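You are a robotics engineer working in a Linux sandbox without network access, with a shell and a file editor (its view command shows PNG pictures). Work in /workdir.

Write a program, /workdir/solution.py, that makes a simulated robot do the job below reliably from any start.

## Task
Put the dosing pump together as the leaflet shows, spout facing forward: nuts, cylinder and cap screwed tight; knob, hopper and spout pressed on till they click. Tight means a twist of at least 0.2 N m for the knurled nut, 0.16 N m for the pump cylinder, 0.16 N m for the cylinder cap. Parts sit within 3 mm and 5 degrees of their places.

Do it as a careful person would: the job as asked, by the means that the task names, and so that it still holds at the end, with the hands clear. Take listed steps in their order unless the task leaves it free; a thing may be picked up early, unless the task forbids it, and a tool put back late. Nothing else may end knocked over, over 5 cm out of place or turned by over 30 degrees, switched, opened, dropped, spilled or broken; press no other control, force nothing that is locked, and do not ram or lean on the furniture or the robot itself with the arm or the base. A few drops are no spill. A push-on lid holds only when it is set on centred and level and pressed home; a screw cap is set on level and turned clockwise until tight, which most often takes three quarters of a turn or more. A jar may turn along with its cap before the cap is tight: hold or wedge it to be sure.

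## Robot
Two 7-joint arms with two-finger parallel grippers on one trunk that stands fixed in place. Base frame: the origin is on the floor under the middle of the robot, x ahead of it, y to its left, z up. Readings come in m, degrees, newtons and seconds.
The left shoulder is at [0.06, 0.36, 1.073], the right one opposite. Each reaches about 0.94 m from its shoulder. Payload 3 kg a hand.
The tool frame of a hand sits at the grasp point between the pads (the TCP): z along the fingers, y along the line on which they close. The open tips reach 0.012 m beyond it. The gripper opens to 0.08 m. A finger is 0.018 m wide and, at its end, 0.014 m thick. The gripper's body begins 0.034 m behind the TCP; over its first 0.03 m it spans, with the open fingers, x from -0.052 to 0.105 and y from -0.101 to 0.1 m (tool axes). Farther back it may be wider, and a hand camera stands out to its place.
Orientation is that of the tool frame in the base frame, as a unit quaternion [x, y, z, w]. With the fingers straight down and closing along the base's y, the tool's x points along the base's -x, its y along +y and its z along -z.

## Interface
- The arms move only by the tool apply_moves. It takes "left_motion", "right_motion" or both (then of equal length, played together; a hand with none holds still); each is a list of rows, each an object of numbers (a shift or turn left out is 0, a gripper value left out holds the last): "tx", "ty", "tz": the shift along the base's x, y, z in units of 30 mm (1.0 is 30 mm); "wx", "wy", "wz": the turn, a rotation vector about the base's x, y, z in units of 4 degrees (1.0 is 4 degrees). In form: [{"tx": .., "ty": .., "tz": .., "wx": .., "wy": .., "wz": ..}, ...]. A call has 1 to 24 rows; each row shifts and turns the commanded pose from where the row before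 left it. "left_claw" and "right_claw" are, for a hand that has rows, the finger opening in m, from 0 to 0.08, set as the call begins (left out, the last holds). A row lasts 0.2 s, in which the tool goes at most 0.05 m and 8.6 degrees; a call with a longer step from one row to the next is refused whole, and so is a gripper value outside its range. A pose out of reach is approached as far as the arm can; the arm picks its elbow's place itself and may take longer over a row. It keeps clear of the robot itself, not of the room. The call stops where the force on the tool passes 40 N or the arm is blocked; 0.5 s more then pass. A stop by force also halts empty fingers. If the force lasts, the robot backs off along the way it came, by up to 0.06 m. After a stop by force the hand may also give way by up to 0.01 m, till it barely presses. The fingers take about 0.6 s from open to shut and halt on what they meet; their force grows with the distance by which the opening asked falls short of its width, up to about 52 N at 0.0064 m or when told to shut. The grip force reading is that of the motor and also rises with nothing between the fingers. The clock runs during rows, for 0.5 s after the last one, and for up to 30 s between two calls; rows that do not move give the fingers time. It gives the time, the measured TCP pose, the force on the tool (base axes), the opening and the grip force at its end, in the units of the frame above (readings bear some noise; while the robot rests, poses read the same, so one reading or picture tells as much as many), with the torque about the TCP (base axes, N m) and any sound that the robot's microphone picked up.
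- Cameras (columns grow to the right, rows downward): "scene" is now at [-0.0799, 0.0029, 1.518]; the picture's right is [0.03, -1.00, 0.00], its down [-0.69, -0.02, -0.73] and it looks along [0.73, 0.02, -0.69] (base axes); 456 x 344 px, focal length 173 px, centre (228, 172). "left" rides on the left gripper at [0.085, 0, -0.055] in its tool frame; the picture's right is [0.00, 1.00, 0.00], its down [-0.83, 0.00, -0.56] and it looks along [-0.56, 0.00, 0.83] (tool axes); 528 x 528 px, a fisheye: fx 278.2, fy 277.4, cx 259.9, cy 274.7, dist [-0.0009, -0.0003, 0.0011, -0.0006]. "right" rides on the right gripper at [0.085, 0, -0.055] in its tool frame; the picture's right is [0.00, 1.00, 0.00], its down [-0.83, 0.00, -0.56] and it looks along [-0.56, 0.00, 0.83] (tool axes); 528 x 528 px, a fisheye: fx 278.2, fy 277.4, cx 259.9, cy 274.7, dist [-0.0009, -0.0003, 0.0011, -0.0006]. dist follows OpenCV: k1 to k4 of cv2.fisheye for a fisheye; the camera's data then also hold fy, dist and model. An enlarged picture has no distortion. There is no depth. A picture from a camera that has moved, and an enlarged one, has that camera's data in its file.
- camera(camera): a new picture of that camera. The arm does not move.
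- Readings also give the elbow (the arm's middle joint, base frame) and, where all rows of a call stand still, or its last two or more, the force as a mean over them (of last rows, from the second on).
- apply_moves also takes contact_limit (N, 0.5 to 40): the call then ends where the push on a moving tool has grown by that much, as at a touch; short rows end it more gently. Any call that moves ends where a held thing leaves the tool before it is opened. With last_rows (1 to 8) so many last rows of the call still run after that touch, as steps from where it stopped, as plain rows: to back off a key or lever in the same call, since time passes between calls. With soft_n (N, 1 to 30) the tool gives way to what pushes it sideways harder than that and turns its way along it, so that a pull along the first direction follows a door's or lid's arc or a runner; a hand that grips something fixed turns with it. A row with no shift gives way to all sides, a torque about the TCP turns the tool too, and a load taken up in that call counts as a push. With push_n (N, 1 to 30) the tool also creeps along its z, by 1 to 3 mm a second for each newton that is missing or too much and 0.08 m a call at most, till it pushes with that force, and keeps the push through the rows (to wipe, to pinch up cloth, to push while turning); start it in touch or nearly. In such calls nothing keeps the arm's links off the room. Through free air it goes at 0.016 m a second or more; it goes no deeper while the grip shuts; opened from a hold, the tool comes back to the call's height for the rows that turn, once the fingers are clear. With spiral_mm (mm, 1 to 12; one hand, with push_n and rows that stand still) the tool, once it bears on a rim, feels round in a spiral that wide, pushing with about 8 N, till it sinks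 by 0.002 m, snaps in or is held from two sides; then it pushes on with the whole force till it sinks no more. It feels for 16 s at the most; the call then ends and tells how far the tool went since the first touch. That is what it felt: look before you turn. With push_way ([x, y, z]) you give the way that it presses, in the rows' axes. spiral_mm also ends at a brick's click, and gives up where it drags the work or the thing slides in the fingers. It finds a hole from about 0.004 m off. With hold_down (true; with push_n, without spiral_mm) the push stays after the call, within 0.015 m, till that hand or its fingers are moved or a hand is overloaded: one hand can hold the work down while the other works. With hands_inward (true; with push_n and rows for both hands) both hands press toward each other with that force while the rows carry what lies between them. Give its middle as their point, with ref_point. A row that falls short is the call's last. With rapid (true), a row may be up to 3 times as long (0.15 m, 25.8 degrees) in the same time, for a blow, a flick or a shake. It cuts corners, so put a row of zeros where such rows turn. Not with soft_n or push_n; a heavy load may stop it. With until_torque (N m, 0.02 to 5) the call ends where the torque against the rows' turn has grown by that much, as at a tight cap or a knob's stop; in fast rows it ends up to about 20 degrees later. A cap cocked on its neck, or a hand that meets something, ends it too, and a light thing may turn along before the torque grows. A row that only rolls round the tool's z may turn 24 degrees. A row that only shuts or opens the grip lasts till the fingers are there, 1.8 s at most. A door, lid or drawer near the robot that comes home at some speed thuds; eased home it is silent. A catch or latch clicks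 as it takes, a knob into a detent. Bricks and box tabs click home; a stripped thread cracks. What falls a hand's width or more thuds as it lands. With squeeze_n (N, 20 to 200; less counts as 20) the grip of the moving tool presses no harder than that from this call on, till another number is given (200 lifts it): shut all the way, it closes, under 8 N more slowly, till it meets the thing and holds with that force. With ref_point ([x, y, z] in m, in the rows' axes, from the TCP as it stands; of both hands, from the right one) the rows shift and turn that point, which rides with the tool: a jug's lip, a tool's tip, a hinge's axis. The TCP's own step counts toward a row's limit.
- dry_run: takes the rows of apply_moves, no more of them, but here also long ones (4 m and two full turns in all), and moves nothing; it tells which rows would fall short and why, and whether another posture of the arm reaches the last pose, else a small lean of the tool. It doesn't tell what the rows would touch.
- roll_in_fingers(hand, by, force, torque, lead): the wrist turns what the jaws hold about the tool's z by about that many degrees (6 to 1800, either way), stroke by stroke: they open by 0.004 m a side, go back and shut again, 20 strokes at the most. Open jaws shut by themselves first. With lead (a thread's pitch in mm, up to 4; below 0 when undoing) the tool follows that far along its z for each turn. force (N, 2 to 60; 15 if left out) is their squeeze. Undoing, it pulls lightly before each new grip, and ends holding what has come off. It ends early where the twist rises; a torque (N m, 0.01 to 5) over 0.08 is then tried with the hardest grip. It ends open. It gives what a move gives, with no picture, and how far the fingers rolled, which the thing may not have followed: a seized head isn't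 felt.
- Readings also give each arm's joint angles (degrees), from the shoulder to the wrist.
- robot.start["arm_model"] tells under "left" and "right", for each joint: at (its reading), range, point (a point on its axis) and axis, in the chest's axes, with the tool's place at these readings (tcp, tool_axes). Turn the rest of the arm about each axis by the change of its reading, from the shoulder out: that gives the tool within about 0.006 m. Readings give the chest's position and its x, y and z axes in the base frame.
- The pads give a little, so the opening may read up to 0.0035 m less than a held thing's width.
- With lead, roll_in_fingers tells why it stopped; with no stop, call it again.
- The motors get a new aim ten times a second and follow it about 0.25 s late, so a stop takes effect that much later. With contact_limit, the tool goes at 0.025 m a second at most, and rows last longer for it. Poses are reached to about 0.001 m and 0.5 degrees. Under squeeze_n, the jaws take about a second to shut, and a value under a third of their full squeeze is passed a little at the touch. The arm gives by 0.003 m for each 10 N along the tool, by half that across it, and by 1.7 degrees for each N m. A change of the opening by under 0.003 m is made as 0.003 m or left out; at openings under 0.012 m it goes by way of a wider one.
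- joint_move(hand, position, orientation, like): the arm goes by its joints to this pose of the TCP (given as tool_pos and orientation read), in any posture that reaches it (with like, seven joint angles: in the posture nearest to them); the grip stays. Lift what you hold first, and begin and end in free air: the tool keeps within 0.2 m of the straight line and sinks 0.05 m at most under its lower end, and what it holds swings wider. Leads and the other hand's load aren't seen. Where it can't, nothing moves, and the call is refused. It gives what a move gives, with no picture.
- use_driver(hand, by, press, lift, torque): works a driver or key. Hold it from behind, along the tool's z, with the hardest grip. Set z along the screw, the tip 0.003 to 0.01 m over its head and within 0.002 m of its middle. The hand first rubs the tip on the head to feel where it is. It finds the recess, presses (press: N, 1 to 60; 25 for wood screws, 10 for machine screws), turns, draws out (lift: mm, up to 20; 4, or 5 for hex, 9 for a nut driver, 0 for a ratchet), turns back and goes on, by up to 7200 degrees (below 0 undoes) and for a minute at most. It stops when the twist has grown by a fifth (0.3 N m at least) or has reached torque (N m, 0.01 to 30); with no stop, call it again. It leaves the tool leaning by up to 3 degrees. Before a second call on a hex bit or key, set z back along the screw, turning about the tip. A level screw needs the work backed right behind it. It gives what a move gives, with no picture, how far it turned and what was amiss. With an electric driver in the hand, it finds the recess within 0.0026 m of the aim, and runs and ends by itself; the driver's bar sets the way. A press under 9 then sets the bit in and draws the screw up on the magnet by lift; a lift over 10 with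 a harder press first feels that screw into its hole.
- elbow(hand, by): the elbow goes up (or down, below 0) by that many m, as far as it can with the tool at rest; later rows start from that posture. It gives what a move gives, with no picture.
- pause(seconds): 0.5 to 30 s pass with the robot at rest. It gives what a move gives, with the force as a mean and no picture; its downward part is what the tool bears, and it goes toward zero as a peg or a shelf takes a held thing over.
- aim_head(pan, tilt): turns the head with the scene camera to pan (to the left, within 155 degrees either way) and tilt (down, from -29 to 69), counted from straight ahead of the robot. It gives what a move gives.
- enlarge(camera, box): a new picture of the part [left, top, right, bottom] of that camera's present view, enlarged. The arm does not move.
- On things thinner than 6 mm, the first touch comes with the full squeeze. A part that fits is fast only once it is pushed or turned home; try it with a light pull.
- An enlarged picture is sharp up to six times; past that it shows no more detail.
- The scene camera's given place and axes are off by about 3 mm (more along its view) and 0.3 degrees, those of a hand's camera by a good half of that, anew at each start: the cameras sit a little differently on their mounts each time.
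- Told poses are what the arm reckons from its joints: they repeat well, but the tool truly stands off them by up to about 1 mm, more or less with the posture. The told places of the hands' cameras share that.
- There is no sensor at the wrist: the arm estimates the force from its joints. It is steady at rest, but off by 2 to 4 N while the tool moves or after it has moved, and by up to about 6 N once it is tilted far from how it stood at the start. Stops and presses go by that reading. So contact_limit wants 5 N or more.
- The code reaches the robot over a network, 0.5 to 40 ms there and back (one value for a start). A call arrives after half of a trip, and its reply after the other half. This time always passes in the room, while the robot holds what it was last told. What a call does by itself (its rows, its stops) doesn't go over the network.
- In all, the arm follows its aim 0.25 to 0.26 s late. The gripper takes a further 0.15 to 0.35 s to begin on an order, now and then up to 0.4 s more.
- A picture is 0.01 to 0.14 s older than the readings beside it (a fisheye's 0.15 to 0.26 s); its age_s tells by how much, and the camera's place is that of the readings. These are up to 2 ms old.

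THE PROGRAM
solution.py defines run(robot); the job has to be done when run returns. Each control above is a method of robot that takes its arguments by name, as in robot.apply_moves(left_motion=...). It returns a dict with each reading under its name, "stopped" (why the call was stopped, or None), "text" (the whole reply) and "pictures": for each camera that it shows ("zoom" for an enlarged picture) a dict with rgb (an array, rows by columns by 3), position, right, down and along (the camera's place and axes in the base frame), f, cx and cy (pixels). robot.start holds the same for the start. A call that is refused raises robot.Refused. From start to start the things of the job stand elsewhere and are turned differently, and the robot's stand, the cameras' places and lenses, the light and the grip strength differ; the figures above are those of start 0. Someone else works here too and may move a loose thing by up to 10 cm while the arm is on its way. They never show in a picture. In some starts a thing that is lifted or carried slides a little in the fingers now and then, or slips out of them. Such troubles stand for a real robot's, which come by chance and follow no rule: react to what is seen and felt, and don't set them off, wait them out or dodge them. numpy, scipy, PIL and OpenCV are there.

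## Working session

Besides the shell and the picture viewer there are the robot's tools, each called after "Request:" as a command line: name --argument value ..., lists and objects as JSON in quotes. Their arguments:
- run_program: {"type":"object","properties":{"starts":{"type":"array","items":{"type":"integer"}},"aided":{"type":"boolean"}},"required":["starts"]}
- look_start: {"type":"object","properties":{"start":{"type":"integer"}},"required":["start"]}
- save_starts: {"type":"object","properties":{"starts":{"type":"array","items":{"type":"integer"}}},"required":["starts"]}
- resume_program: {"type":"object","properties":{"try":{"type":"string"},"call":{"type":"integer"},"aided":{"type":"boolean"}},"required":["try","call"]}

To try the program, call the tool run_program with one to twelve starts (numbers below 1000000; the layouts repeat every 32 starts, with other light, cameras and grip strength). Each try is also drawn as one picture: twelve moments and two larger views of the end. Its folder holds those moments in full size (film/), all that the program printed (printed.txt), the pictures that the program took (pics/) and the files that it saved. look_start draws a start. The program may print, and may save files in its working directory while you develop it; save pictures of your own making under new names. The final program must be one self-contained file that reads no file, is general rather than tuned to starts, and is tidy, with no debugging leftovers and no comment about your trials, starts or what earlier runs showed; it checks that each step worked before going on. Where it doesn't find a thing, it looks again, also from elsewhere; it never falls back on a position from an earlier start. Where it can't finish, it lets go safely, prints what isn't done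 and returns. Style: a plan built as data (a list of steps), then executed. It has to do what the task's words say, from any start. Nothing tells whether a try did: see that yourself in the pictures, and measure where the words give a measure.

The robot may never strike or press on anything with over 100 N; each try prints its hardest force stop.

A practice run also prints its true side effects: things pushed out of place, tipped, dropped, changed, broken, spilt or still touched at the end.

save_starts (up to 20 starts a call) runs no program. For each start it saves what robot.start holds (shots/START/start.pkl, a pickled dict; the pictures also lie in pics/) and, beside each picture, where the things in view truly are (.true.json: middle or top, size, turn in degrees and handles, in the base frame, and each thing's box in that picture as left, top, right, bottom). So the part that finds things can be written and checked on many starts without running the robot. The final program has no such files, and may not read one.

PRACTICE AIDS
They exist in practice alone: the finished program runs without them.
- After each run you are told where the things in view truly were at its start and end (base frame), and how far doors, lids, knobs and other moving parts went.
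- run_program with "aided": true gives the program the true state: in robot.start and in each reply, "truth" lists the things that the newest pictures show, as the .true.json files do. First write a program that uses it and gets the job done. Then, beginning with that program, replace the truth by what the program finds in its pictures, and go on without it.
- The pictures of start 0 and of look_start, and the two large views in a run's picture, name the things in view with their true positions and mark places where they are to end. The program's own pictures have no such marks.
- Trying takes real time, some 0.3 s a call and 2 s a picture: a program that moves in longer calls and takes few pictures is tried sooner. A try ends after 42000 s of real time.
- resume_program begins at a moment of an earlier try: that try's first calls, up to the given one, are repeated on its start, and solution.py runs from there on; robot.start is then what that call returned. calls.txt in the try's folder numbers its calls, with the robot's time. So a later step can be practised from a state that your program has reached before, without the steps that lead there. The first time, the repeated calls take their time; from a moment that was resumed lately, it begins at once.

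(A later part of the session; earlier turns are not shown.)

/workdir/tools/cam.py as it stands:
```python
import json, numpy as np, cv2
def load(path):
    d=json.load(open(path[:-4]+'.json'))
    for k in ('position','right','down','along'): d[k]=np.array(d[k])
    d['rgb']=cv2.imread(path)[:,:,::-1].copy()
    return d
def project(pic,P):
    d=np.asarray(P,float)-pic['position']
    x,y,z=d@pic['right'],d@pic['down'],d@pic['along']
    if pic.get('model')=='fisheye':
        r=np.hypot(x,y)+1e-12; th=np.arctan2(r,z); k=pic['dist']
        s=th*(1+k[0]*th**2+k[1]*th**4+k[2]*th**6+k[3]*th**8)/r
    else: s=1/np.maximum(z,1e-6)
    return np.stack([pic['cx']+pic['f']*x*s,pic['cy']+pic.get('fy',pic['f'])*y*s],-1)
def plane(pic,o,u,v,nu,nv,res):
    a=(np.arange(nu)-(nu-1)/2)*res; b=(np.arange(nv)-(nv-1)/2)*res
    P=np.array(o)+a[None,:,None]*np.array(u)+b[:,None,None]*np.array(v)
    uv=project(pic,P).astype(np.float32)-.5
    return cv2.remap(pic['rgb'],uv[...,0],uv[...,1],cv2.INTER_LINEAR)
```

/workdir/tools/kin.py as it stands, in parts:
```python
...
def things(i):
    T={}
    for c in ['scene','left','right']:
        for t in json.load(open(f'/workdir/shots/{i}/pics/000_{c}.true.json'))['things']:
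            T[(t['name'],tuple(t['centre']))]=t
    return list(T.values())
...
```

```bash
cd /workdir && ls dev tools data shots/0 shots/0/pics && cat dev/x13.py dev/x12.py | head -150 && cat tools/common.py tools/kin.py
```

```text
data:
cal
leaflet
r016
r021
r022
r024
r026
r027
s1.pkl
s10.pkl
s2.pkl
s3.pkl
s4.pkl
s5.pkl
s6.pkl
s7.pkl
s8.pkl
s9.pkl
survey

dev:
base.py
e1.py
e2.py
e3.py
e4.py
e5.py
e6.py
p1_old.py
p1_vision.py
p2_arm.py
x0.py
x1.py
x10.py
x11.py
x12.py
x13.py
x2.py
x3.py
x4.py
x5.py
x6.py
x7.py
x8.py
x9.py

shots/0:
pics
start.pkl

shots/0/pics:
000_left.json
000_left.png
000_left.true.json
000_right.json
000_right.png
000_right.true.json
000_scene.json
000_scene.png
000_scene.true.json

tools:
cam.py
common.py
hough.py
kin.py
mk.sh
mont.py
t_detect.py
def full(h,tag):
    print(tag,h.pose[:3,3],'F',h.force,'|',' / '.join(l for l in h.reply['text'].split('\n') if not l.startswith(('t:','left_','right_','left joints','right joints','chest','head'))),[k for k in h.reply if not k.startswith(('left','right','chest','head'))],h.reply['right_elbow'])
def press(R,robot,name):
    for i in range(8):
        R.move(raised(R.aim,-.003),stride=.003); full(R,' press')
        if R.reply['stopped'] or 'click' in R.reply['text']: break
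    print(tru(robot,name))
def run(robot):
    S,L,R=hands(robot,'s10'); c=S['cover']; m=MODELS['spout']
    R.move(raised(R.aim,.13),frame([.6198,.0045,.98],pointing(90)),frame([.6198,.0045,.92],pointing(90)),claw=.075)
    align(R,frame([.6198,.0045,.882],pointing(90)))
    R.move(claw=0,still=2,squeeze_n=200); R.move(raised(R.aim,-.005),contact_limit=8); full(R,'touch')
    press(R,robot,'hopper')
    R.move(raised(R.pose,.008),stride=.003); full(R,'pull'); print(tru(robot,'hopper'))
    R.move(claw=.075,still=1); R.aim=R.pose.copy(); R.move(raised(R.aim,.09))
    R.move(frame([.79,-.34,.98],pointing(53)),frame([.79,-.34,.83],pointing(53)),claw=.04,still=1)
    p=R.closeup(box_of(m,upright([.79,-.34,.745]),.035)); s=fit(p,m,upright([.79,-.34,.745],8),[.01,.01,.00003,1,1,5],hidden=R.hides); show('spout',s); keep(p,[(m,s.pose)],'spout',R.hides)
    sp=upright((s.pose@frame([0,0,.035]))[:3,3]*[1,1,0]+[0,0,.745],yaw_of(s.pose)); off=frame(turn('z',yaw_of(sp)+45)@[.0055,0,0])@sp
    pick(R,off,.786,yaw_of(sp)+45,.04,200); grip=inverse(R.pose)@sp
    goal=upright((c@frame([.055,0,.010]))[:3,3],yaw_of(c))
    R.move(raised(R.aim,.2),raised(goal,.19)@inverse(grip),raised(goal,.03)@inverse(grip),still=1)
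    p=R.closeup(box_of(m,R.pose@grip,.03)); s=fit(p,m,R.pose@grip,[.001,.001,.00003,.5,.5,3],hidden=R.hides); show('held',s); keep(p,[(m,s.pose)],'held',R.hides); grip=inverse(R.pose)@s.pose
    k=Placed(m,s.pose); hid=lambda q:R.hides(q)|k.contains(q)
    p=R.closeup(box_of(m,goal,.02)); s=fit(p,MODELS['cover'],c,[.003,.003,.00003,.02,.02,.5],hidden=hid); show('cov',s); keep(p,[(MODELS['cover'],s.pose)],'cov',hid)
    goal=upright((s.pose@frame([.055,0,.010]))[:3,3],yaw_of(c))
    align(R,raised(goal,.013)@inverse(grip))
    R.move(raised(R.aim,-.018),contact_limit=8,stride=.003); full(R,'enter'); print((R.pose@grip)[:3,3],tru(robot,'spout'))
    press(R,robot,'spout')
    R.move(claw=.035,still=1); R.aim=R.pose.copy(); R.move(raised(R.aim,.04),still=1); keep(R.view(),[],'done')
    R.move(raised(R.aim,.08),frame([.6168,.0598,.96],pointing(90)),claw=.055); align(R,frame([.6168,.0598,.8875],pointing(90)))
    roll(R,by=90,force=15,torque=.25,lead=1.5); print(tru(robot,'cap'))
    R.move(raised(R.aim,.09))
def snd(h): return [l for l in h.reply['text'].split('\n') if 'sound' in l or 'click' in l or 'crack' in l]
def run(robot):
    S,L,R=hands(robot,'s9'); c=S['cover']
    R.move(frame([.6168,.0598,.93],pointing(110)),frame([.6168,.0598,.93],pointing(200)),claw=.05)
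    align(R,frame([.6168,.0598,.8875],pointing(200)))
    for i in range(5):
        spin(R,264,right_claw=0,squeeze_n=20,until_torque=.45); print(tru(robot,'cap'),snd(R))
        if R.reply['stopped'] or i==4: break
        spin(R,-264,right_claw=.049)
    for i in range(4):
        spin(R,-1 if R.reply['right_joint angles'][6]>110 else 6,step=3); print(tru(robot,'cap'),snd(R))
    R.move(claw=.055,still=1); R.move(raised(R.aim,.08)); y=yaw_of(R.aim@frame(rotation=DOWN))
    if y<-100: R.move(frame(R.aim[:3,3],pointing(130)))
    R.move(frame(R.aim[:3,3],pointing(45)),frame([.785,-.27,.96],pointing(0)),frame([.785,-.27,.86],pointing(0)),still=1,claw=.045)
    m=MODELS['knob']; p=find(R,'knob',(.785,-.27))
    grip=pick(R,p,.764,0,.045,200)
    goal=upright([.616,.0596,.912])
    R.move(raised(R.aim,.19),raised(goal,.02)@inverse(grip),still=1)
    grip=inhand(R,m,grip,'held'); k=R.pose@grip
    rod=Model([Lathe([(0,0),(5,0),(5,20),(4,20),(4,29),(3,30),(0,30)])],[],0,.03,.005)
    tip=measure(R,rod,upright([.616,.0597,.882]),'rod',hidden=lambda p:m.shapes[0].contains(moved(inverse(k),p)))
    align(R,upright([*tip[:2,3],.915])@inverse(grip))
    R.move(raised(R.aim,-.018),contact_limit=6,stride=.003); say(R,'enter'); print((R.pose@grip)[:3,3],tru(robot,'knob'))
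    for i in range(6):
        R.move(raised(R.aim,-.0025),stride=.002); print(' press',(R.pose@grip)[2,3].round(4),R.force,snd(R),R.reply['stopped'])
        if snd(R) or R.force[2]>32: break
    print(tru(robot,'knob'))
    R.move(claw=.045,still=1); R.move(raised(R.aim,.05))
    R.move(frame([.80,-.336,.98],pointing(0)),frame([.82,-.336,.93],pointing(0)),claw=.075,still=1)
    m=MODELS['hopper']; p=find(R,'hopper',(.861,-.336))
    grip=pick(R,p,.835,0,.075,200)
    goal=upright((c@frame([-.055,0,.020]))[:3,3],90)
    R.move(raised(R.aim,.11),raised(goal,.06)@inverse(grip),raised(goal,.02)@inverse(grip),still=1)
    grip=inhand(R,m,grip,'held'); k=R.pose@grip
    c=measure(R,MODELS['cover'],c,'cov',hidden=lambda p:m.shapes[0].contains(moved(inverse(k),p))); cam_c(R)
    goal=upright((c@frame([-.055,0,.020]))[:3,3],90)
    align(R,raised(goal,.003)@inverse(grip))
    R.move(raised(R.aim,-.018),contact_limit=6,stride=.003); say(R,'enter'); print((R.pose@grip)[:3,3],tru(robot,'hopper'))
    for i in range(6):
        R.move(raised(R.aim,-.0025),stride=.002); print(' press',(R.pose@grip)[2,3].round(4),R.force,snd(R),R.reply['stopped'])
        if snd(R) or R.force[2]>32: break
    print(tru(robot,'hopper'))
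    R.move(claw=.075,still=1); R.move(raised(R.aim,.07))
    sp=upright([.7966,-.3456,.745])
    for yaw in (98,8):
        R.move(frame([.795,-.355,.95],pointing(yaw)),frame([.795,-.355,.85],pointing(yaw)),claw=.05,still=1)
        keep(R.closeup(box_of(MODELS['spout'],sp,.045)),[],'spout'); cam_c(R)
    S['cover']=c
    save(S,L,R,'s10')
import sys,glob,time,os; sys.path.insert(0,'/workdir/tools'); sys.path.insert(0,'/workdir/dev')
from cam import load
from kin import things,pickle
from p1_vision import *
np.set_printoptions(precision=2,suppress=True,linewidth=200)
def white(d):
    p=Picture(d,white=(1,1,1)); im,ok=p.plan(np.arange(.58,.9,.004),p.eye[1]+np.arange(-.3,.3,.004),TABLE)
    im=im[ok]; L=im.sum(1); return np.median(im[L>np.median(L)],0)
def true_pose(t):
    c=np.array(t['centre']); n=t['name'].split()[1]
    if n=='spout': c=c+turn('z',t['yaw'])@[0,0.020,0]
    return upright([c[0],c[1],t['foot_top_z'][0] if n!='spout' else .745],t['yaw'] if MODELS[n].period else 0)
def draw(p,model,pose,im=None,hidden=None,k=1):
    if im is None: im=cv2.resize(np.clip(p.rgb*175,0,255).astype(np.uint8),None,fx=k,fy=k,interpolation=cv2.INTER_CUBIC)
    for q in p.project(moved(pose,outline(p,model,pose,hidden)[0])): cv2.circle(im,tuple(np.round((q+.5)*k-.5).astype(int).tolist()),1,(255,0,255),-1)
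    return im
exec(open('/workdir/dev/p2_arm.py').read())
def pk(f):
    d=pickle.load(open(f,'rb')); p=Picture.__new__(Picture)
    p.pose,p.focal,p.centre,p.dist,p.rgb=d['pose'],d['focal'],d['centre'],d['dist'],d['rgb'].astype(np.float32)
    return p,d
def ray(p,px):
    v=np.r_[(np.array(px)-p.centre)/p.focal,1]; return p.pose[:3,:3]@v
def onplane(p,px,z):
    r=ray(p,px); return p.eye+r*(z-p.eye[2])/r[2]
def crop(im,p,pts,k,pad=15):
    q=p.project(np.array(pts))*k; a=np.maximum(q.min(0)-pad*k,0).astype(int); b=(q.max(0)+pad*k).astype(int); return im[a[1]:b[1],a[0]:b[0]]
def sheet(ims,f,h=600):
    ims=[cv2.resize(i,None,fx=h/i.shape[0],fy=h/i.shape[0],interpolation=cv2.INTER_CUBIC) for i in ims]
    cv2.imwrite(f,np.hstack(ims)[:,:,::-1])
import pickle, json, numpy as np
from scipy.spatial.transform import Rotation as Rot
def things(i):
    T={}
    for c in ['scene','left','right']:
        for t in json.load(open(f'/workdir/shots/{i}/pics/000_{c}.true.json'))['things']:
            T[(t['name'],tuple(t['centre']))]=t
    return list(T.values())
if __name__=='__main__':
  for i in range(32):
    T=things(i)
    L=np.array([.06,.36]);R=np.array([.06,-.36])
    st=[t for t in T if t['name']=='pump stand'][0]
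    c=np.array(st['centre'][:2]); u=np.array([np.cos(np.radians(st['yaw'])),np.sin(np.radians(st['yaw']))])
    d=lambda p,S:np.linalg.norm(np.array(p[:2])-S)
    s=f"{i:2d} standL {d(c,L):.2f} ({d(c+.09*u,L):.2f},{d(c-.09*u,L):.2f}) R {d(c,R):.2f} ({d(c+.09*u,R):.2f},{d(c-.09*u,R):.2f}) |"
    for n,S in [('valve block',L),('pump cylinder',R),('pump piston',R),('pump hopper',R),('cylinder cap',R),('piston knob',R),('pump spout',R)]:
        t=[t for t in T if t['name']==n][0]
        s+=f" {n.split()[1]} {d(t['centre'],S):.2f}"
    cap=[t for t in T if t['name']=='cylinder cap'][0]; a=np.radians(cap['yaw']+90)
    M=np.array([[np.cos(a),np.sin(a)],[-np.sin(a),np.cos(a)]])
    print(s, ''.join(t['name'].split()[1][:2]+str(np.round(M@(np.array(t['centre'][:2])-cap['centre'][:2])/[.066,.076]).astype(int).tolist()).replace(' ','') for t in T[4:]), T[-1]['yaw']-cap['yaw'])
```

View /workdir/start0/pics/000_scene.png

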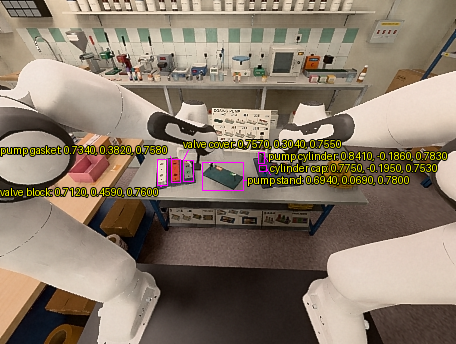

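```bash
cd /workdir && python3 tools/kin.py | cut -c1-170; ls data/survey/1; python3 - <<'E'
import sys; sys.path.insert(0,'tools')
from kin import *
for t in things(0): print(t)
E
cat tools/t_detect.py tools/cam.py tools/mont.py
```

```text
 0 standL 0.70 (0.71,0.70) R 0.77 (0.85,0.69) | block 0.66 cylinder 0.80 piston 0.80 hopper 0.80 cap 0.73 knob 0.73 spout 0.73 se[-1,0]ba[-2,0]se[-1,-1]ba[-2,-1]pi[1,-1]n
 1 standL 0.79 (0.78,0.80) R 0.82 (0.89,0.75) | block 0.75 cylinder 0.86 piston 0.84 hopper 0.84 cap 0.79 knob 0.78 spout 0.77 se[-1,0]ba[-2,0]se[-1,-1]ba[-2,-1]pi[1,-1]n
 2 standL 0.74 (0.67,0.81) R 0.79 (0.70,0.87) | block 0.64 cylinder 0.81 piston 0.80 hopper 0.79 cap 0.74 knob 0.73 spout 0.72 se[-1,0]ba[-2,0]se[-1,-1]ba[-2,-1]pi[1,-1]n
 3 standL 0.71 (0.79,0.64) R 0.82 (0.90,0.73) | block 0.72 cylinder 0.82 piston 0.81 hopper 0.80 cap 0.76 knob 0.74 spout 0.73 se[-1,0]ba[-2,0]se[-1,-1]ba[-2,-1]pi[1,-1]n
 4 standL 0.80 (0.76,0.84) R 0.90 (0.93,0.87) | block 0.70 cylinder 0.83 piston 0.82 hopper 0.81 cap 0.77 knob 0.75 spout 0.73 se[-1,0]ba[-2,0]se[-1,-1]ba[-2,-1]pi[1,-1]n
 5 standL 0.82 (0.78,0.87) R 0.84 (0.88,0.81) | block 0.67 cylinder 0.80 piston 0.78 hopper 0.76 cap 0.74 knob 0.72 spout 0.69 se[-1,0]ba[-2,0]se[-1,-1]ba[-2,-1]pi[1,-1]n
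 6 standL 0.75 (0.66,0.84) R 0.89 (0.83,0.96) | block 0.67 cylinder 0.79 piston 0.77 hopper 0.76 cap 0.72 knob 0.70 spout 0.69 se[-1,0]ba[-2,0]se[-1,-1]ba[-2,-1]pi[1,-1]n
 7 standL 0.71 (0.80,0.63) R 0.80 (0.86,0.75) | block 0.65 cylinder 0.80 piston 0.78 hopper 0.77 cap 0.74 knob 0.72 spout 0.70 se[-1,0]ba[-2,0]se[-1,-1]ba[-2,-1]pi[1,-1]n
 8 standL 0.77 (0.77,0.77) R 0.89 (0.96,0.82) | block 0.77 cylinder 0.86 piston 0.84 hopper 0.83 cap 0.80 knob 0.78 spout 0.75 se[-1,0]ba[-2,0]se[-1,-1]ba[-2,-1]pi[1,-1]n
 9 standL 0.78 (0.87,0.70) R 0.81 (0.88,0.73) | block 0.63 cylinder 0.79 piston 0.78 hopper 0.79 cap 0.72 knob 0.72 spout 0.72 se[-1,0]ba[-2,0]se[-1,-1]ba[-2,-1]pi[1,-1]n
10 standL 0.82 (0.81,0.85) R 0.83 (0.88,0.77) | block 0.71 cylinder 0.80 piston 0.78 hopper 0.77 cap 0.74 knob 0.72 spout 0.70 se[-1,0]ba[-2,0]se[-1,-1]ba[-2,-1]pi[1,-1]n
11 standL 0.67 (0.76,0.58) R 0.81 (0.87,0.76) | block 0.70 cylinder 0.81 piston 0.78 hopper 0.76 cap 0.76 knob 0.72 spout 0.68 se[-1,0]ba[-2,0]se[-1,-1]ba[-2,-1]pi[1,-1]n
12 standL 0.72 (0.74,0.71) R 0.85 (0.94,0.77) | block 0.68 cylinder 0.81 piston 0.79 hopper 0.78 cap 0.75 knob 0.73 spout 0.70 se[-1,0]ba[-2,0]se[-1,-1]ba[-2,-1]pi[1,-1]n
13 standL 0.74 (0.83,0.65) R 0.75 (0.81,0.70) | block 0.73 cylinder 0.85 piston 0.82 hopper 0.80 cap 0.79 knob 0.76 spout 0.72 se[-1,0]ba[-2,0]se[-1,-1]ba[-2,-1]pi[1,-1]n
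14 standL 0.73 (0.65,0.82) R 0.88 (0.80,0.96) | block 0.70 cylinder 0.80 piston 0.80 hopper 0.80 cap 0.74 knob 0.73 spout 0.73 se[-1,0]ba[-2,0]se[-1,-1]ba[-2,-1]pi[1,-1]n
15 standL 0.72 (0.63,0.81) R 0.79 (0.75,0.84) | block 0.71 cylinder 0.80 piston 0.78 hopper 0.77 cap 0.73 knob 0.72 spout 0.70 se[-1,0]ba[-2,0]se[-1,-1]ba[-2,-1]pi[1,-1]n
16 standL 0.81 (0.87,0.75) R 0.83 (0.92,0.74) | block 0.73 cylinder 0.83 piston 0.83 hopper 0.84 cap 0.76 knob 0.77 spout 0.78 se[-1,0]ba[-2,0]se[-1,-1]ba[-2,-1]pi[1,-1]n
17 standL 0.71 (0.80,0.62) R 0.72 (0.78,0.68) | block 0.70 cylinder 0.76 piston 0.75 hopper 0.75 cap 0.70 knob 0.69 spout 0.68 se[-1,0]ba[-2,0]se[-1,-1]ba[-2,-1]pi[1,-1]n
18 standL 0.73 (0.81,0.66) R 0.83 (0.91,0.74) | block 0.69 cylinder 0.80 piston 0.79 hopper 0.80 cap 0.73 knob 0.73 spout 0.73 se[-1,0]ba[-2,0]se[-1,-1]ba[-2,-1]pi[1,-1]n
19 standL 0.73 (0.64,0.81) R 0.81 (0.79,0.84) | block 0.64 cylinder 0.82 piston 0.79 hopper 0.77 cap 0.76 knob 0.73 spout 0.70 se[-1,0]ba[-2,0]se[-1,-1]ba[-2,-1]pi[1,-1]n
20 standL 0.75 (0.82,0.69) R 0.86 (0.95,0.77) | block 0.71 cylinder 0.83 piston 0.80 hopper 0.78 cap 0.77 knob 0.74 spout 0.71 se[-1,0]ba[-2,0]se[-1,-1]ba[-2,-1]pi[1,-1]n
21 standL 0.70 (0.62,0.79) R 0.85 (0.84,0.88) | block 0.70 cylinder 0.84 piston 0.80 hopper 0.76 cap 0.78 knob 0.74 spout 0.69 se[-1,0]ba[-2,0]se[-1,-1]ba[-2,-1]pi[1,-1]n
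22 standL 0.81 (0.72,0.90) R 0.78 (0.72,0.85) | block 0.68 cylinder 0.78 piston 0.78 hopper 0.78 cap 0.72 knob 0.71 spout 0.70 se[-1,0]ba[-2,0]se[-1,-1]ba[-2,-1]pi[1,-1]n
23 standL 0.74 (0.75,0.73) R 0.87 (0.81,0.94) | block 0.78 cylinder 0.86 piston 0.84 hopper 0.82 cap 0.80 knob 0.77 spout 0.75 se[-1,0]ba[-2,0]se[-1,-1]ba[-2,-1]pi[1,-1]n
24 standL 0.71 (0.80,0.63) R 0.81 (0.83,0.79) | block 0.66 cylinder 0.81 piston 0.78 hopper 0.75 cap 0.75 knob 0.72 spout 0.68 se[-1,0]ba[-2,0]se[-1,-1]ba[-2,-1]pi[1,-1]n
25 standL 0.74 (0.69,0.80) R 0.85 (0.76,0.94) | block 0.76 cylinder 0.86 piston 0.84 hopper 0.82 cap 0.80 knob 0.78 spout 0.75 se[-1,0]ba[-2,0]se[-1,-1]ba[-2,-1]pi[1,-1]n
26 standL 0.76 (0.70,0.84) R 0.82 (0.83,0.82) | block 0.70 cylinder 0.87 piston 0.84 hopper 0.82 cap 0.81 knob 0.78 spout 0.75 se[-1,0]ba[-2,0]se[-1,-1]ba[-2,-1]pi[1,-1]n
27 standL 0.72 (0.68,0.78) R 0.80 (0.71,0.89) | block 0.66 cylinder 0.82 piston 0.79 hopper 0.76 cap 0.76 knob 0.73 spout 0.69 se[-1,0]ba[-2,0]se[-1,-1]ba[-2,-1]pi[1,-1]n
28 standL 0.80 (0.88,0.73) R 0.91 (0.92,0.90) | block 0.79 cylinder 0.84 piston 0.82 hopper 0.80 cap 0.78 knob 0.75 spout 0.73 se[-1,0]ba[-2,0]se[-1,-1]ba[-2,-1]pi[1,-1]n
29 standL 0.75 (0.83,0.66) R 0.74 (0.77,0.72) | block 0.67 cylinder 0.80 piston 0.78 hopper 0.76 cap 0.74 knob 0.71 spout 0.69 se[-1,0]ba[-2,0]se[-1,-1]ba[-2,-1]pi[1,-1]n
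30 standL 0.77 (0.85,0.70) R 0.90 (0.99,0.82) | block 0.76 cylinder 0.86 piston 0.85 hopper 0.84 cap 0.80 knob 0.78 spout 0.76 se[-1,0]ba[-2,0]se[-1,-1]ba[-2,-1]pi[1,-1]n
31 standL 0.73 (0.68,0.79) R 0.82 (0.73,0.91) | block 0.77 cylinder 0.87 piston 0.84 hopper 0.82 cap 0.81 knob 0.78 spout 0.74 se[-1,0]ba[-2,0]se[-1,-1]ba[-2,-1]pi[1,-1]n
002_left.json
002_left.png
003_right.json
003_right.png
004_zoom.json
004_zoom.png
{'name': 'pump stand', 'centre': [0.694, 0.069, 0.78], 'size': [0.24, 0.12, 0.079], 'yaw': 60.0, 'tilt': 0, 'foot_top_z': [0.74, 0.819], 'box': [374, 243, 488, 359]}
{'name': 'valve block', 'centre': [0.712, 0.459, 0.76], 'size': [0.216, 0.048, 0.03], 'yaw': 16.0, 'tilt': 0, 'foot_top_z': [0.745, 0.775], 'box': [525, 261, 569, 340]}
{'name': 'pump gasket', 'centre': [0.734, 0.382, 0.758], 'size': [0.216, 0.048, 0.003], 'yaw': 16.0, 'tilt': 0, 'foot_top_z': [0.757, 0.76], 'box': [508, 273, 548, 345]}
{'name': 'valve cover', 'centre': [0.757, 0.304, 0.755], 'size': [0.216, 0.048, 0.02], 'yaw': 16.0, 'tilt': 0, 'foot_top_z': [0.745, 0.765], 'box': [483, 279, 528, 356]}
{'name': 'valve seat', 'centre': [0.71, -0.204, 0.757], 'size': [0.024, 0.024, 0.024], 'yaw': -82.0, 'tilt': 0, 'foot_top_z': [0.745, 0.769], 'box': [285, 309, 302, 331]}
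{'name': 'valve ball', 'centre': [0.645, -0.212, 0.753], 'size': [0.016, 0.016, 0.016], 'yaw': -82.0, 'tilt': 0, 'foot_top_z': [0.745, 0.761], 'box': [284, 279, 296, 289]}
{'name': 'valve seat', 'centre': [0.72, -0.279, 0.757], 'size': [0.024, 0.024, 0.024], 'yaw': -82.0, 'tilt': 0, 'foot_top_z': [0.745, 0.769], 'box': [237, 314, 252, 335]}
{'name': 'valve ball', 'centre': [0.655, -0.288, 0.753], 'size': [0.016, 0.016, 0.016], 'yaw': -82.0, 'tilt': 0, 'foot_top_z': [0.745, 0.761], 'box': [231, 284, 243, 295]}
{'name': 'pump piston', 'centre': [0.851, -0.261, 0.795], 'size': [0.025, 0.025, 0.1], 'yaw': -82.0, 'tilt': 0, 'foot_top_z': [0.745, 0.845], 'box': [250, 367, 264, 413]}
{'name': 'knurled nut', 'centre': [0.665, -0.363, 0.754], 'size': [0.028, 0.026, 0.018], 'yaw': -82.0, 'tilt': 0, 'foot_top_z': [0.745, 0.763], 'box': [177, 287, 196, 306]}
{'name': 'knurled nut', 'centre': [0.73, -0.354, 0.754], 'size': [0.028, 0.026, 0.018], 'yaw': -82.0, 'tilt': 0, 'foot_top_z': [0.745, 0.763], 'box': [189, 319, 208, 336]}
{'name': 'pump cylinder', 'centre': [0.841, -0.186, 0.783], 'size': [0.034, 0.034, 0.076], 'yaw': -82.0, 'tilt': 0, 'foot_top_z': [0.745, 0.821], 'box': [287, 362, 312, 403]}
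{'name': 'cylinder cap', 'centre': [0.775, -0.195, 0.753], 'size': [0.042, 0.04, 0.016], 'yaw': -82.0, 'tilt': 0, 'foot_top_z': [0.745, 0.761], 'box': [283, 333, 308, 356]}
{'name': 'piston knob', 'centre': [0.785, -0.27, 0.756], 'size': [0.026, 0.026, 0.022], 'yaw': -82.0, 'tilt': 0, 'foot_top_z': [0.745, 0.767], 'box': [243, 341, 259, 359]}
{'name': 'pump hopper', 'centre': [0.861, -0.337, 0.791], 'size': [0.056, 0.056, 0.092], 'yaw': -82.0, 'tilt': 0, 'foot_top_z': [0.745, 0.837], 'box': [195, 370, 232, 418]}
{'name': 'pump spout', 'centre': [0.793, -0.361, 0.767], 'size': [0.02, 0.061, 0.044], 'yaw': 8.0, 'tilt': 1, 'foot_top_z': [0.744, 0.789], 'box': [183, 346, 218, 370]}
import sys; sys.path.insert(0,'/workdir/tools')
from common import *
R={};TT={}
for i in sorted(map(int,os.listdir('/workdir/data/survey'))):
    fs=sorted(glob.glob(f'/workdir/data/survey/{i}/*.png')); D=[load(f) for f in fs]
    L=Picture(D[0],white=white(D[0])); Rr=Picture(D[int(sys.argv[1])],white=white(D[1]))
    T=things(i)
    for n,m in MODELS.items():
        if m.length: continue
        tr=[t for t in T if t['name'].split()[1]==n]
        t0=time.time()
        S=detect(Rr,m,((.57,.95),(-.47,.02)),.745,yaws=[0],count=5)
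        TT.setdefault(n,[]).append(time.time()-t0)
        good=[];bad=[0]
        for s in S:
            e=min(apart(s.pose[:3,3],true_pose(t)[:3,3]) for t in tr)
            if e<.009: good.append(s)
            else: bad.append(s.score)
        R.setdefault(n,[]).append(('/'.join('%d'%(100*g.score) for g in good[:len(tr)]) or '--')+'(%d)'%(100*max(bad)))
for n in R: print(f'{n:9s} {np.mean(TT[n]):.1f}s',' '.join(R[n]))
import json, numpy as np, cv2
def load(path):
    d=json.load(open(path[:-4]+'.json'))
    for k in ('position','right','down','along'): d[k]=np.array(d[k])
    d['rgb']=cv2.imread(path)[:,:,::-1].copy()
    return d
def project(pic,P):
    d=np.asarray(P,float)-pic['position']
    x,y,z=d@pic['right'],d@pic['down'],d@pic['along']
    if pic.get('model')=='fisheye':
        r=np.hypot(x,y)+1e-12; th=np.arctan2(r,z); k=pic['dist']
        s=th*(1+k[0]*th**2+k[1]*th**4+k[2]*th**6+k[3]*th**8)/r
    else: s=1/np.maximum(z,1e-6)
    return np.stack([pic['cx']+pic['f']*x*s,pic['cy']+pic.get('fy',pic['f'])*y*s],-1)
def plane(pic,o,u,v,nu,nv,res):
    a=(np.arange(nu)-(nu-1)/2)*res; b=(np.arange(nv)-(nv-1)/2)*res
    P=np.array(o)+a[None,:,None]*np.array(u)+b[:,None,None]*np.array(v)
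    uv=project(pic,P).astype(np.float32)-.5
    return cv2.remap(pic['rgb'],uv[...,0],uv[...,1],cv2.INTER_LINEAR)
import sys, cv2, numpy as np
# mont.py out cols scale files...
out=sys.argv[1]; cols=int(sys.argv[2]); sc=float(sys.argv[3]); fs=sys.argv[4:]
ims=[cv2.resize(cv2.imread(f),None,fx=sc,fy=sc,interpolation=cv2.INTER_CUBIC if sc>1 else cv2.INTER_AREA) for f in fs]
h=max(i.shape[0] for i in ims); w=max(i.shape[1] for i in ims)
rows=(len(ims)+cols-1)//cols
M=np.zeros((rows*h,cols*w,3),np.uint8)
for k,i in enumerate(ims):
    cv2.putText(i,fs[k].split('/')[-1][:-4],(3,12),0,0.45,(0,255,255),1)
    M[k//cols*h:k//cols*h+i.shape[0],k%cols*w:k%cols*w+i.shape[1]]=i
cv2.imwrite(out,M)
```

```bash
cd /workdir && ls data/survey/*/ | head -30; ls runs | tail -8; ls runs/027_start0 | head -20; tail -5 runs/027_start0/calls.txt | cut -c1-300
```

```text
data/survey/1/:
002_left.json
002_left.png
003_right.json
003_right.png
004_zoom.json
004_zoom.png

data/survey/13/:
003_left.json
003_left.png
004_right.json
004_right.png
005_zoom.json
005_zoom.png

data/survey/2/:
002_left.json
002_left.png
003_right.json
003_right.png
004_zoom.json
004_zoom.png

data/survey/21/:
002_left.json
002_left.png
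003_right.json
003_right.png
004_zoom.json
020_start0
021_start0
022_start0
023_start0
024_start0
025_start0
026_start0
027_start0
calls.txt
film
film.png
pics
printed.txt
solution.py
v01_spout.pkl
v01_spout.png
v02_held.pkl
v02_held.png
v03_cov.pkl
v03_cov.png
v04_done.pkl
v04_done.png
449 1001.6 s apply_moves
450 1002.6 s apply_moves
451 1015.2 s roll_in_fingers
452 1015.2 s camera
453 1016.3 s apply_moves
```

```bash
cd /workdir && python3 tools/mont.py /tmp/a.png 3 0.9 data/survey/1/002_left.png data/survey/1/003_right.png data/survey/1/004_zoom.png data/survey/30/*.png
```

```text
(no output)
```

View /tmp/a.png

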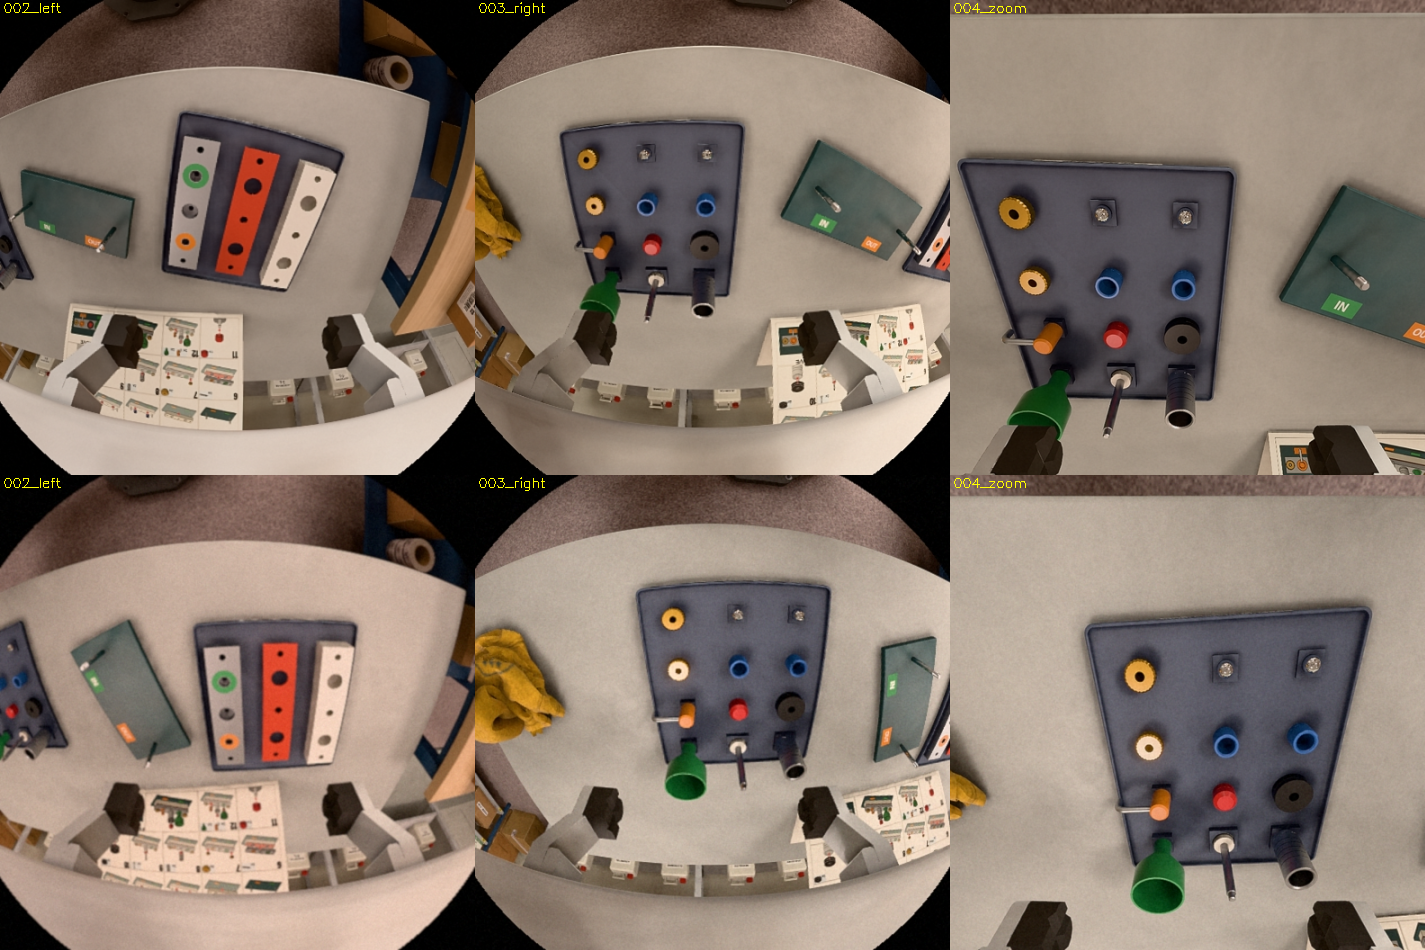

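```bash
cd /workdir && grep -h "spin\|roll" runs/02[0-7]_start0/printed.txt | cut -c1-260 | head -70
```

```text
roll {'by': 720, 'force': 15, 'torque': 0.3, 'lead': 1.25} dt 22.4 [ 0.6227 -0.0325  0.8405] yaw 80 w 0.0 [-0.8  0.6 -0.2] ['fingers rolled: 100.0', 'strokes: 2', 'stopped: the grip shut on nothing'] ['stopped', 'text', 't', 'chest position', 'chest axes', 'he
roll {'by': 720, 'force': 15, 'torque': 0.3, 'lead': 1.25} dt 2.0 [ 0.6227 -0.0325  0.8405] yaw 80 w 0.0 [-0.6  0.9  0.2] ['fingers rolled: 0.0', 'strokes: 0', 'stopped: the jaws are shut, and hold nothing'] ['stopped', 'text', 't', 'chest position', 'chest ax
roll {'by': 720, 'force': 15, 'torque': 0.3, 'lead': 1.25} dt 2.1 [ 0.6227 -0.0325  0.8405] yaw 80 w 0.0 [-0.7  0.7  0. ] ['fingers rolled: 0.0', 'strokes: 0', 'stopped: the jaws are shut, and hold nothing'] ['stopped', 'text', 't', 'chest position', 'chest ax
roll {'by': 1800, 'force': 15, 'torque': 0.3, 'lead': 1.25} dt 32.9 [0.6139 0.1523 0.8329] yaw 110 w 0.0 [-0.2  1.6 -0.4] ['fingers rolled: 250.0', 'strokes: 2', 'stopped: the grip shut on nothing'] ['stopped', 'text', 't', 'chest position', 'chest axes', 'hea
roll {'by': 1800, 'force': 15, 'torque': 0.3, 'lead': 1.25} dt 2.0 [0.6139 0.1523 0.8328] yaw 110 w 0.0 [-0.2  1.7 -0.4] ['fingers rolled: 0.0', 'strokes: 0', 'stopped: the jaws are shut, and hold nothing'] ['stopped', 'text', 't', 'chest position', 'chest axe
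roll {'by': 1800, 'force': 15, 'torque': 0.3, 'lead': 1.25} dt 2.1 [0.6139 0.1523 0.8329] yaw 110 w 0.0 [ 0.   1.6 -0.3] ['fingers rolled: 0.0', 'strokes: 0', 'stopped: the jaws are shut, and hold nothing'] ['stopped', 'text', 't', 'chest position', 'chest axe
roll {'by': 1800, 'force': 15, 'torque': 0.3, 'lead': 1.25} dt 62.4 [ 0.6211 -0.0341  0.8322] yaw -100 w 0.041 [0.3 1.4 1.2] ['fingers rolled: 900.0', 'strokes: 6']
roll {'by': 1800, 'force': 15, 'torque': 0.3, 'lead': 1.25} dt 64.8 [0.6129 0.1524 0.8277] yaw -74 w 0.0411 [0.3 0.9 0.1] ['fingers rolled: 970.0', 'strokes: 6']
roll {'by': 1800, 'force': 15, 'torque': 0.3, 'lead': 1.25} dt 64.8 [0.612  0.1525 0.8259] yaw -68 w 0.0411 [-0.3  0.7 -0.5] ['fingers rolled: 970.0', 'strokes: 6']
roll {'by': 1800, 'force': 15, 'torque': 0.3, 'lead': 1.25} dt 49.0 [0.6116 0.1521 0.8255] yaw 53 w 0.0407 [-1.   0.7 -2. ] ['fingers rolled: 356.0', 'strokes: 6', 'stopped: the twist at the wrist rose to the torque asked for']
roll {'by': 1800, 'force': 15, 'torque': 0.3, 'lead': 1.25} dt 64.8 [ 0.6212 -0.0335  0.8268] yaw -100 w 0.0421 [-0.3  2.6 -0.9] ['fingers rolled: 1000.0', 'strokes: 7']
roll {'by': 1800, 'force': 15, 'torque': 0.3, 'lead': 1.25} dt 37.5 [ 0.6211 -0.034   0.8272] yaw -96 w 0.041 [-0.2  1.4 -1.8] ['fingers rolled: 191.0', 'strokes: 5', 'stopped: the twist at the wrist rose to the torque asked for']
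roll {'by': 1800, 'force': 15, 'torque': 0.25, 'lead': 1.5} dt 64.5 [0.6173 0.0601 0.8703] yaw 28 w 0.0505 [-0.4  1.9 -1.6] ['fingers rolled: 738.0', 'strokes: 7', 'stopped: the twist at the wrist rose to the torque asked for']
spin 120 dt 3.3 [0.6161 0.0607 0.9143] q7 118.6 F [-0.5  1.3 -1.9] T [-0.12, -0.41, -0.05] w 0.0396 
spin 72 dt 1.4 [0.6159 0.0625 0.8886] q7 102.6 F [ 7.6 12.  -3.9] T [-0.04, -0.19, -0.06] w 0.0408 
spin -288 dt 3.9 [0.6141 0.0591 0.8888] q7 -161.4 F [-0.1  2.7  0. ] T [-0.13, -0.17, -0.25] w 0.0488 
spin 288 dt 1.7 [0.6147 0.0586 0.8894] q7 -154.2 F [ 1.1  0.2 -0.3] T [-0.01, -0.22, -0.22] w 0.0408 stopped in row 3 (right hand): the torque grew by the amount asked; the commanded pose is 
spin -1 dt 1.3 [0.6146 0.0587 0.8894] q7 -155.0 F [-0.2  0.6 -1.4] T [0.03, -0.35, -0.09] w 0.0488 
spin 1 dt 1.0 [0.6145 0.0588 0.8893] q7 -154.0 F [ 0.8  0.4 -2.9] T [0.01, -0.21, -0.09] w 0.0488 
spin 1 dt 1.6 [0.6147 0.0586 0.8894] q7 -153.2 F [-0.6  1.9 -0.2] T [-0.07, -0.13, -0.23] w 0.0403 
spin 6 dt 1.1 [0.6146 0.0588 0.8894] q7 -147.6 F [-0.9  1.5 -0.4] T [0.07, -0.51, -0.3] w 0.0403 
spin 6 dt 1.2 [0.6145 0.0591 0.8893] q7 -142.0 F [ 1.3  3.1 -0.9] T [-0.19, -0.33, -0.2] w 0.0403 
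spin 6 dt 1.2 [0.6145 0.0593 0.8891] q7 -136.3 F [-0.4  3.4 -0.9] T [0.03, -0.39, -0.2] w 0.0403 
spin 6 dt 1.2 [0.6145 0.0595 0.8891] q7 -131.0 F [-0.3  2.4  0.3] T [0.03, -0.19, -0.01] w 0.0403 
spin 6 dt 1.2 [0.6145 0.0598 0.8891] q7 -125.3 F [ 1.   2.8 -0.1] T [0.01, -0.29, -0.05] w 0.0403 
spin 6 dt 1.2 [0.6142 0.06   0.8892] q7 -119.9 F [ 1.   3.6 -0.2] T [-0.13, -0.29, -0.04] w 0.0403 
spin 6 dt 1.2 [0.6142 0.0603 0.8892] q7 -114.5 F [ 0.3  6.3 -0.2] T [-0.19, -0.25, -0.31] w 0.0402 
spin 6 dt 1.1 [0.6143 0.0605 0.8892] q7 -108.7 F [ 2.4  6.8 -0.3] T [-0.13, -0.25, -0.16] w 0.0402 
spin 6 dt 1.2 [0.6147 0.061  0.8891] q7 -103.2 F [ 1.8  6.  -0.1] T [-0.19, -0.34, -0.05] w 0.0402 
spin 264 dt 3.6 [0.6172 0.0596 0.8861] q7 96.7 F [ 1.6  5.8 -1.5] T [-0.04, -0.34, -0.08] w 0.0414 
spin -264 dt 3.8 [0.617  0.0588 0.8881] q7 -146.4 F [-0.9  1.6 -0.2] T [-0.24, -0.34, -0.1] w 0.0494 
spin 264 dt 3.8 [0.6166 0.0606 0.8859] q7 97.1 F [1.7 8.  0.3] T [-0.06, -0.21, -0.22] w 0.0397 
spin -264 dt 3.8 [0.6168 0.0596 0.8878] q7 -146.1 F [ 0.9  1.5 -0.2] T [-0.29, -0.09, -0.22] w 0.0497 
spin 264 dt 3.0 [0.6171 0.0594 0.8873] q7 -79.7 F [-0.3  2.2  0.2] T [0.0, -0.25, -0.26] w 0.0399 stopped in row 5 (right hand): the torque grew by the amount asked; the commanded pose is 
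spin 6 dt 1.2 [0.6168 0.0599 0.8873] q7 -74.9 F [ 0.2  1.8 -1.2] T [0.1, -0.2, 0.37] w 0.0404 
spin 6 dt 1.7 [0.6171 0.0594 0.8873] q7 -69.1 F [-0.9  1.6 -1.3] T [-0.01, -0.38, 0.25] w 0.0409 
spin 6 dt 1.2 [0.6167 0.0601 0.8873] q7 -63.3 F [-0.5  0.8 -1.1] T [-0.1, -0.35, 0.23] w 0.0409 
spin 6 dt 1.1 [0.6168 0.0598 0.8872] q7 -57.6 F [-0.5  1.8 -0.1] T [-0.05, -0.46, -0.19] w 0.0405 
roll {'by': 90, 'force': 15, 'torque': 0.25, 'lead': 1.5} dt 12.6 [0.617  0.0587 0.8783] yaw 90 w 0.0618 [-0.1  0.5 -1. ] ['stops so far: 1, the hardest at 43 N', 'fingers rolled: 0.0', 'strokes: 2', 'stopped: the twist at the wrist rose to the torque asked fo
```

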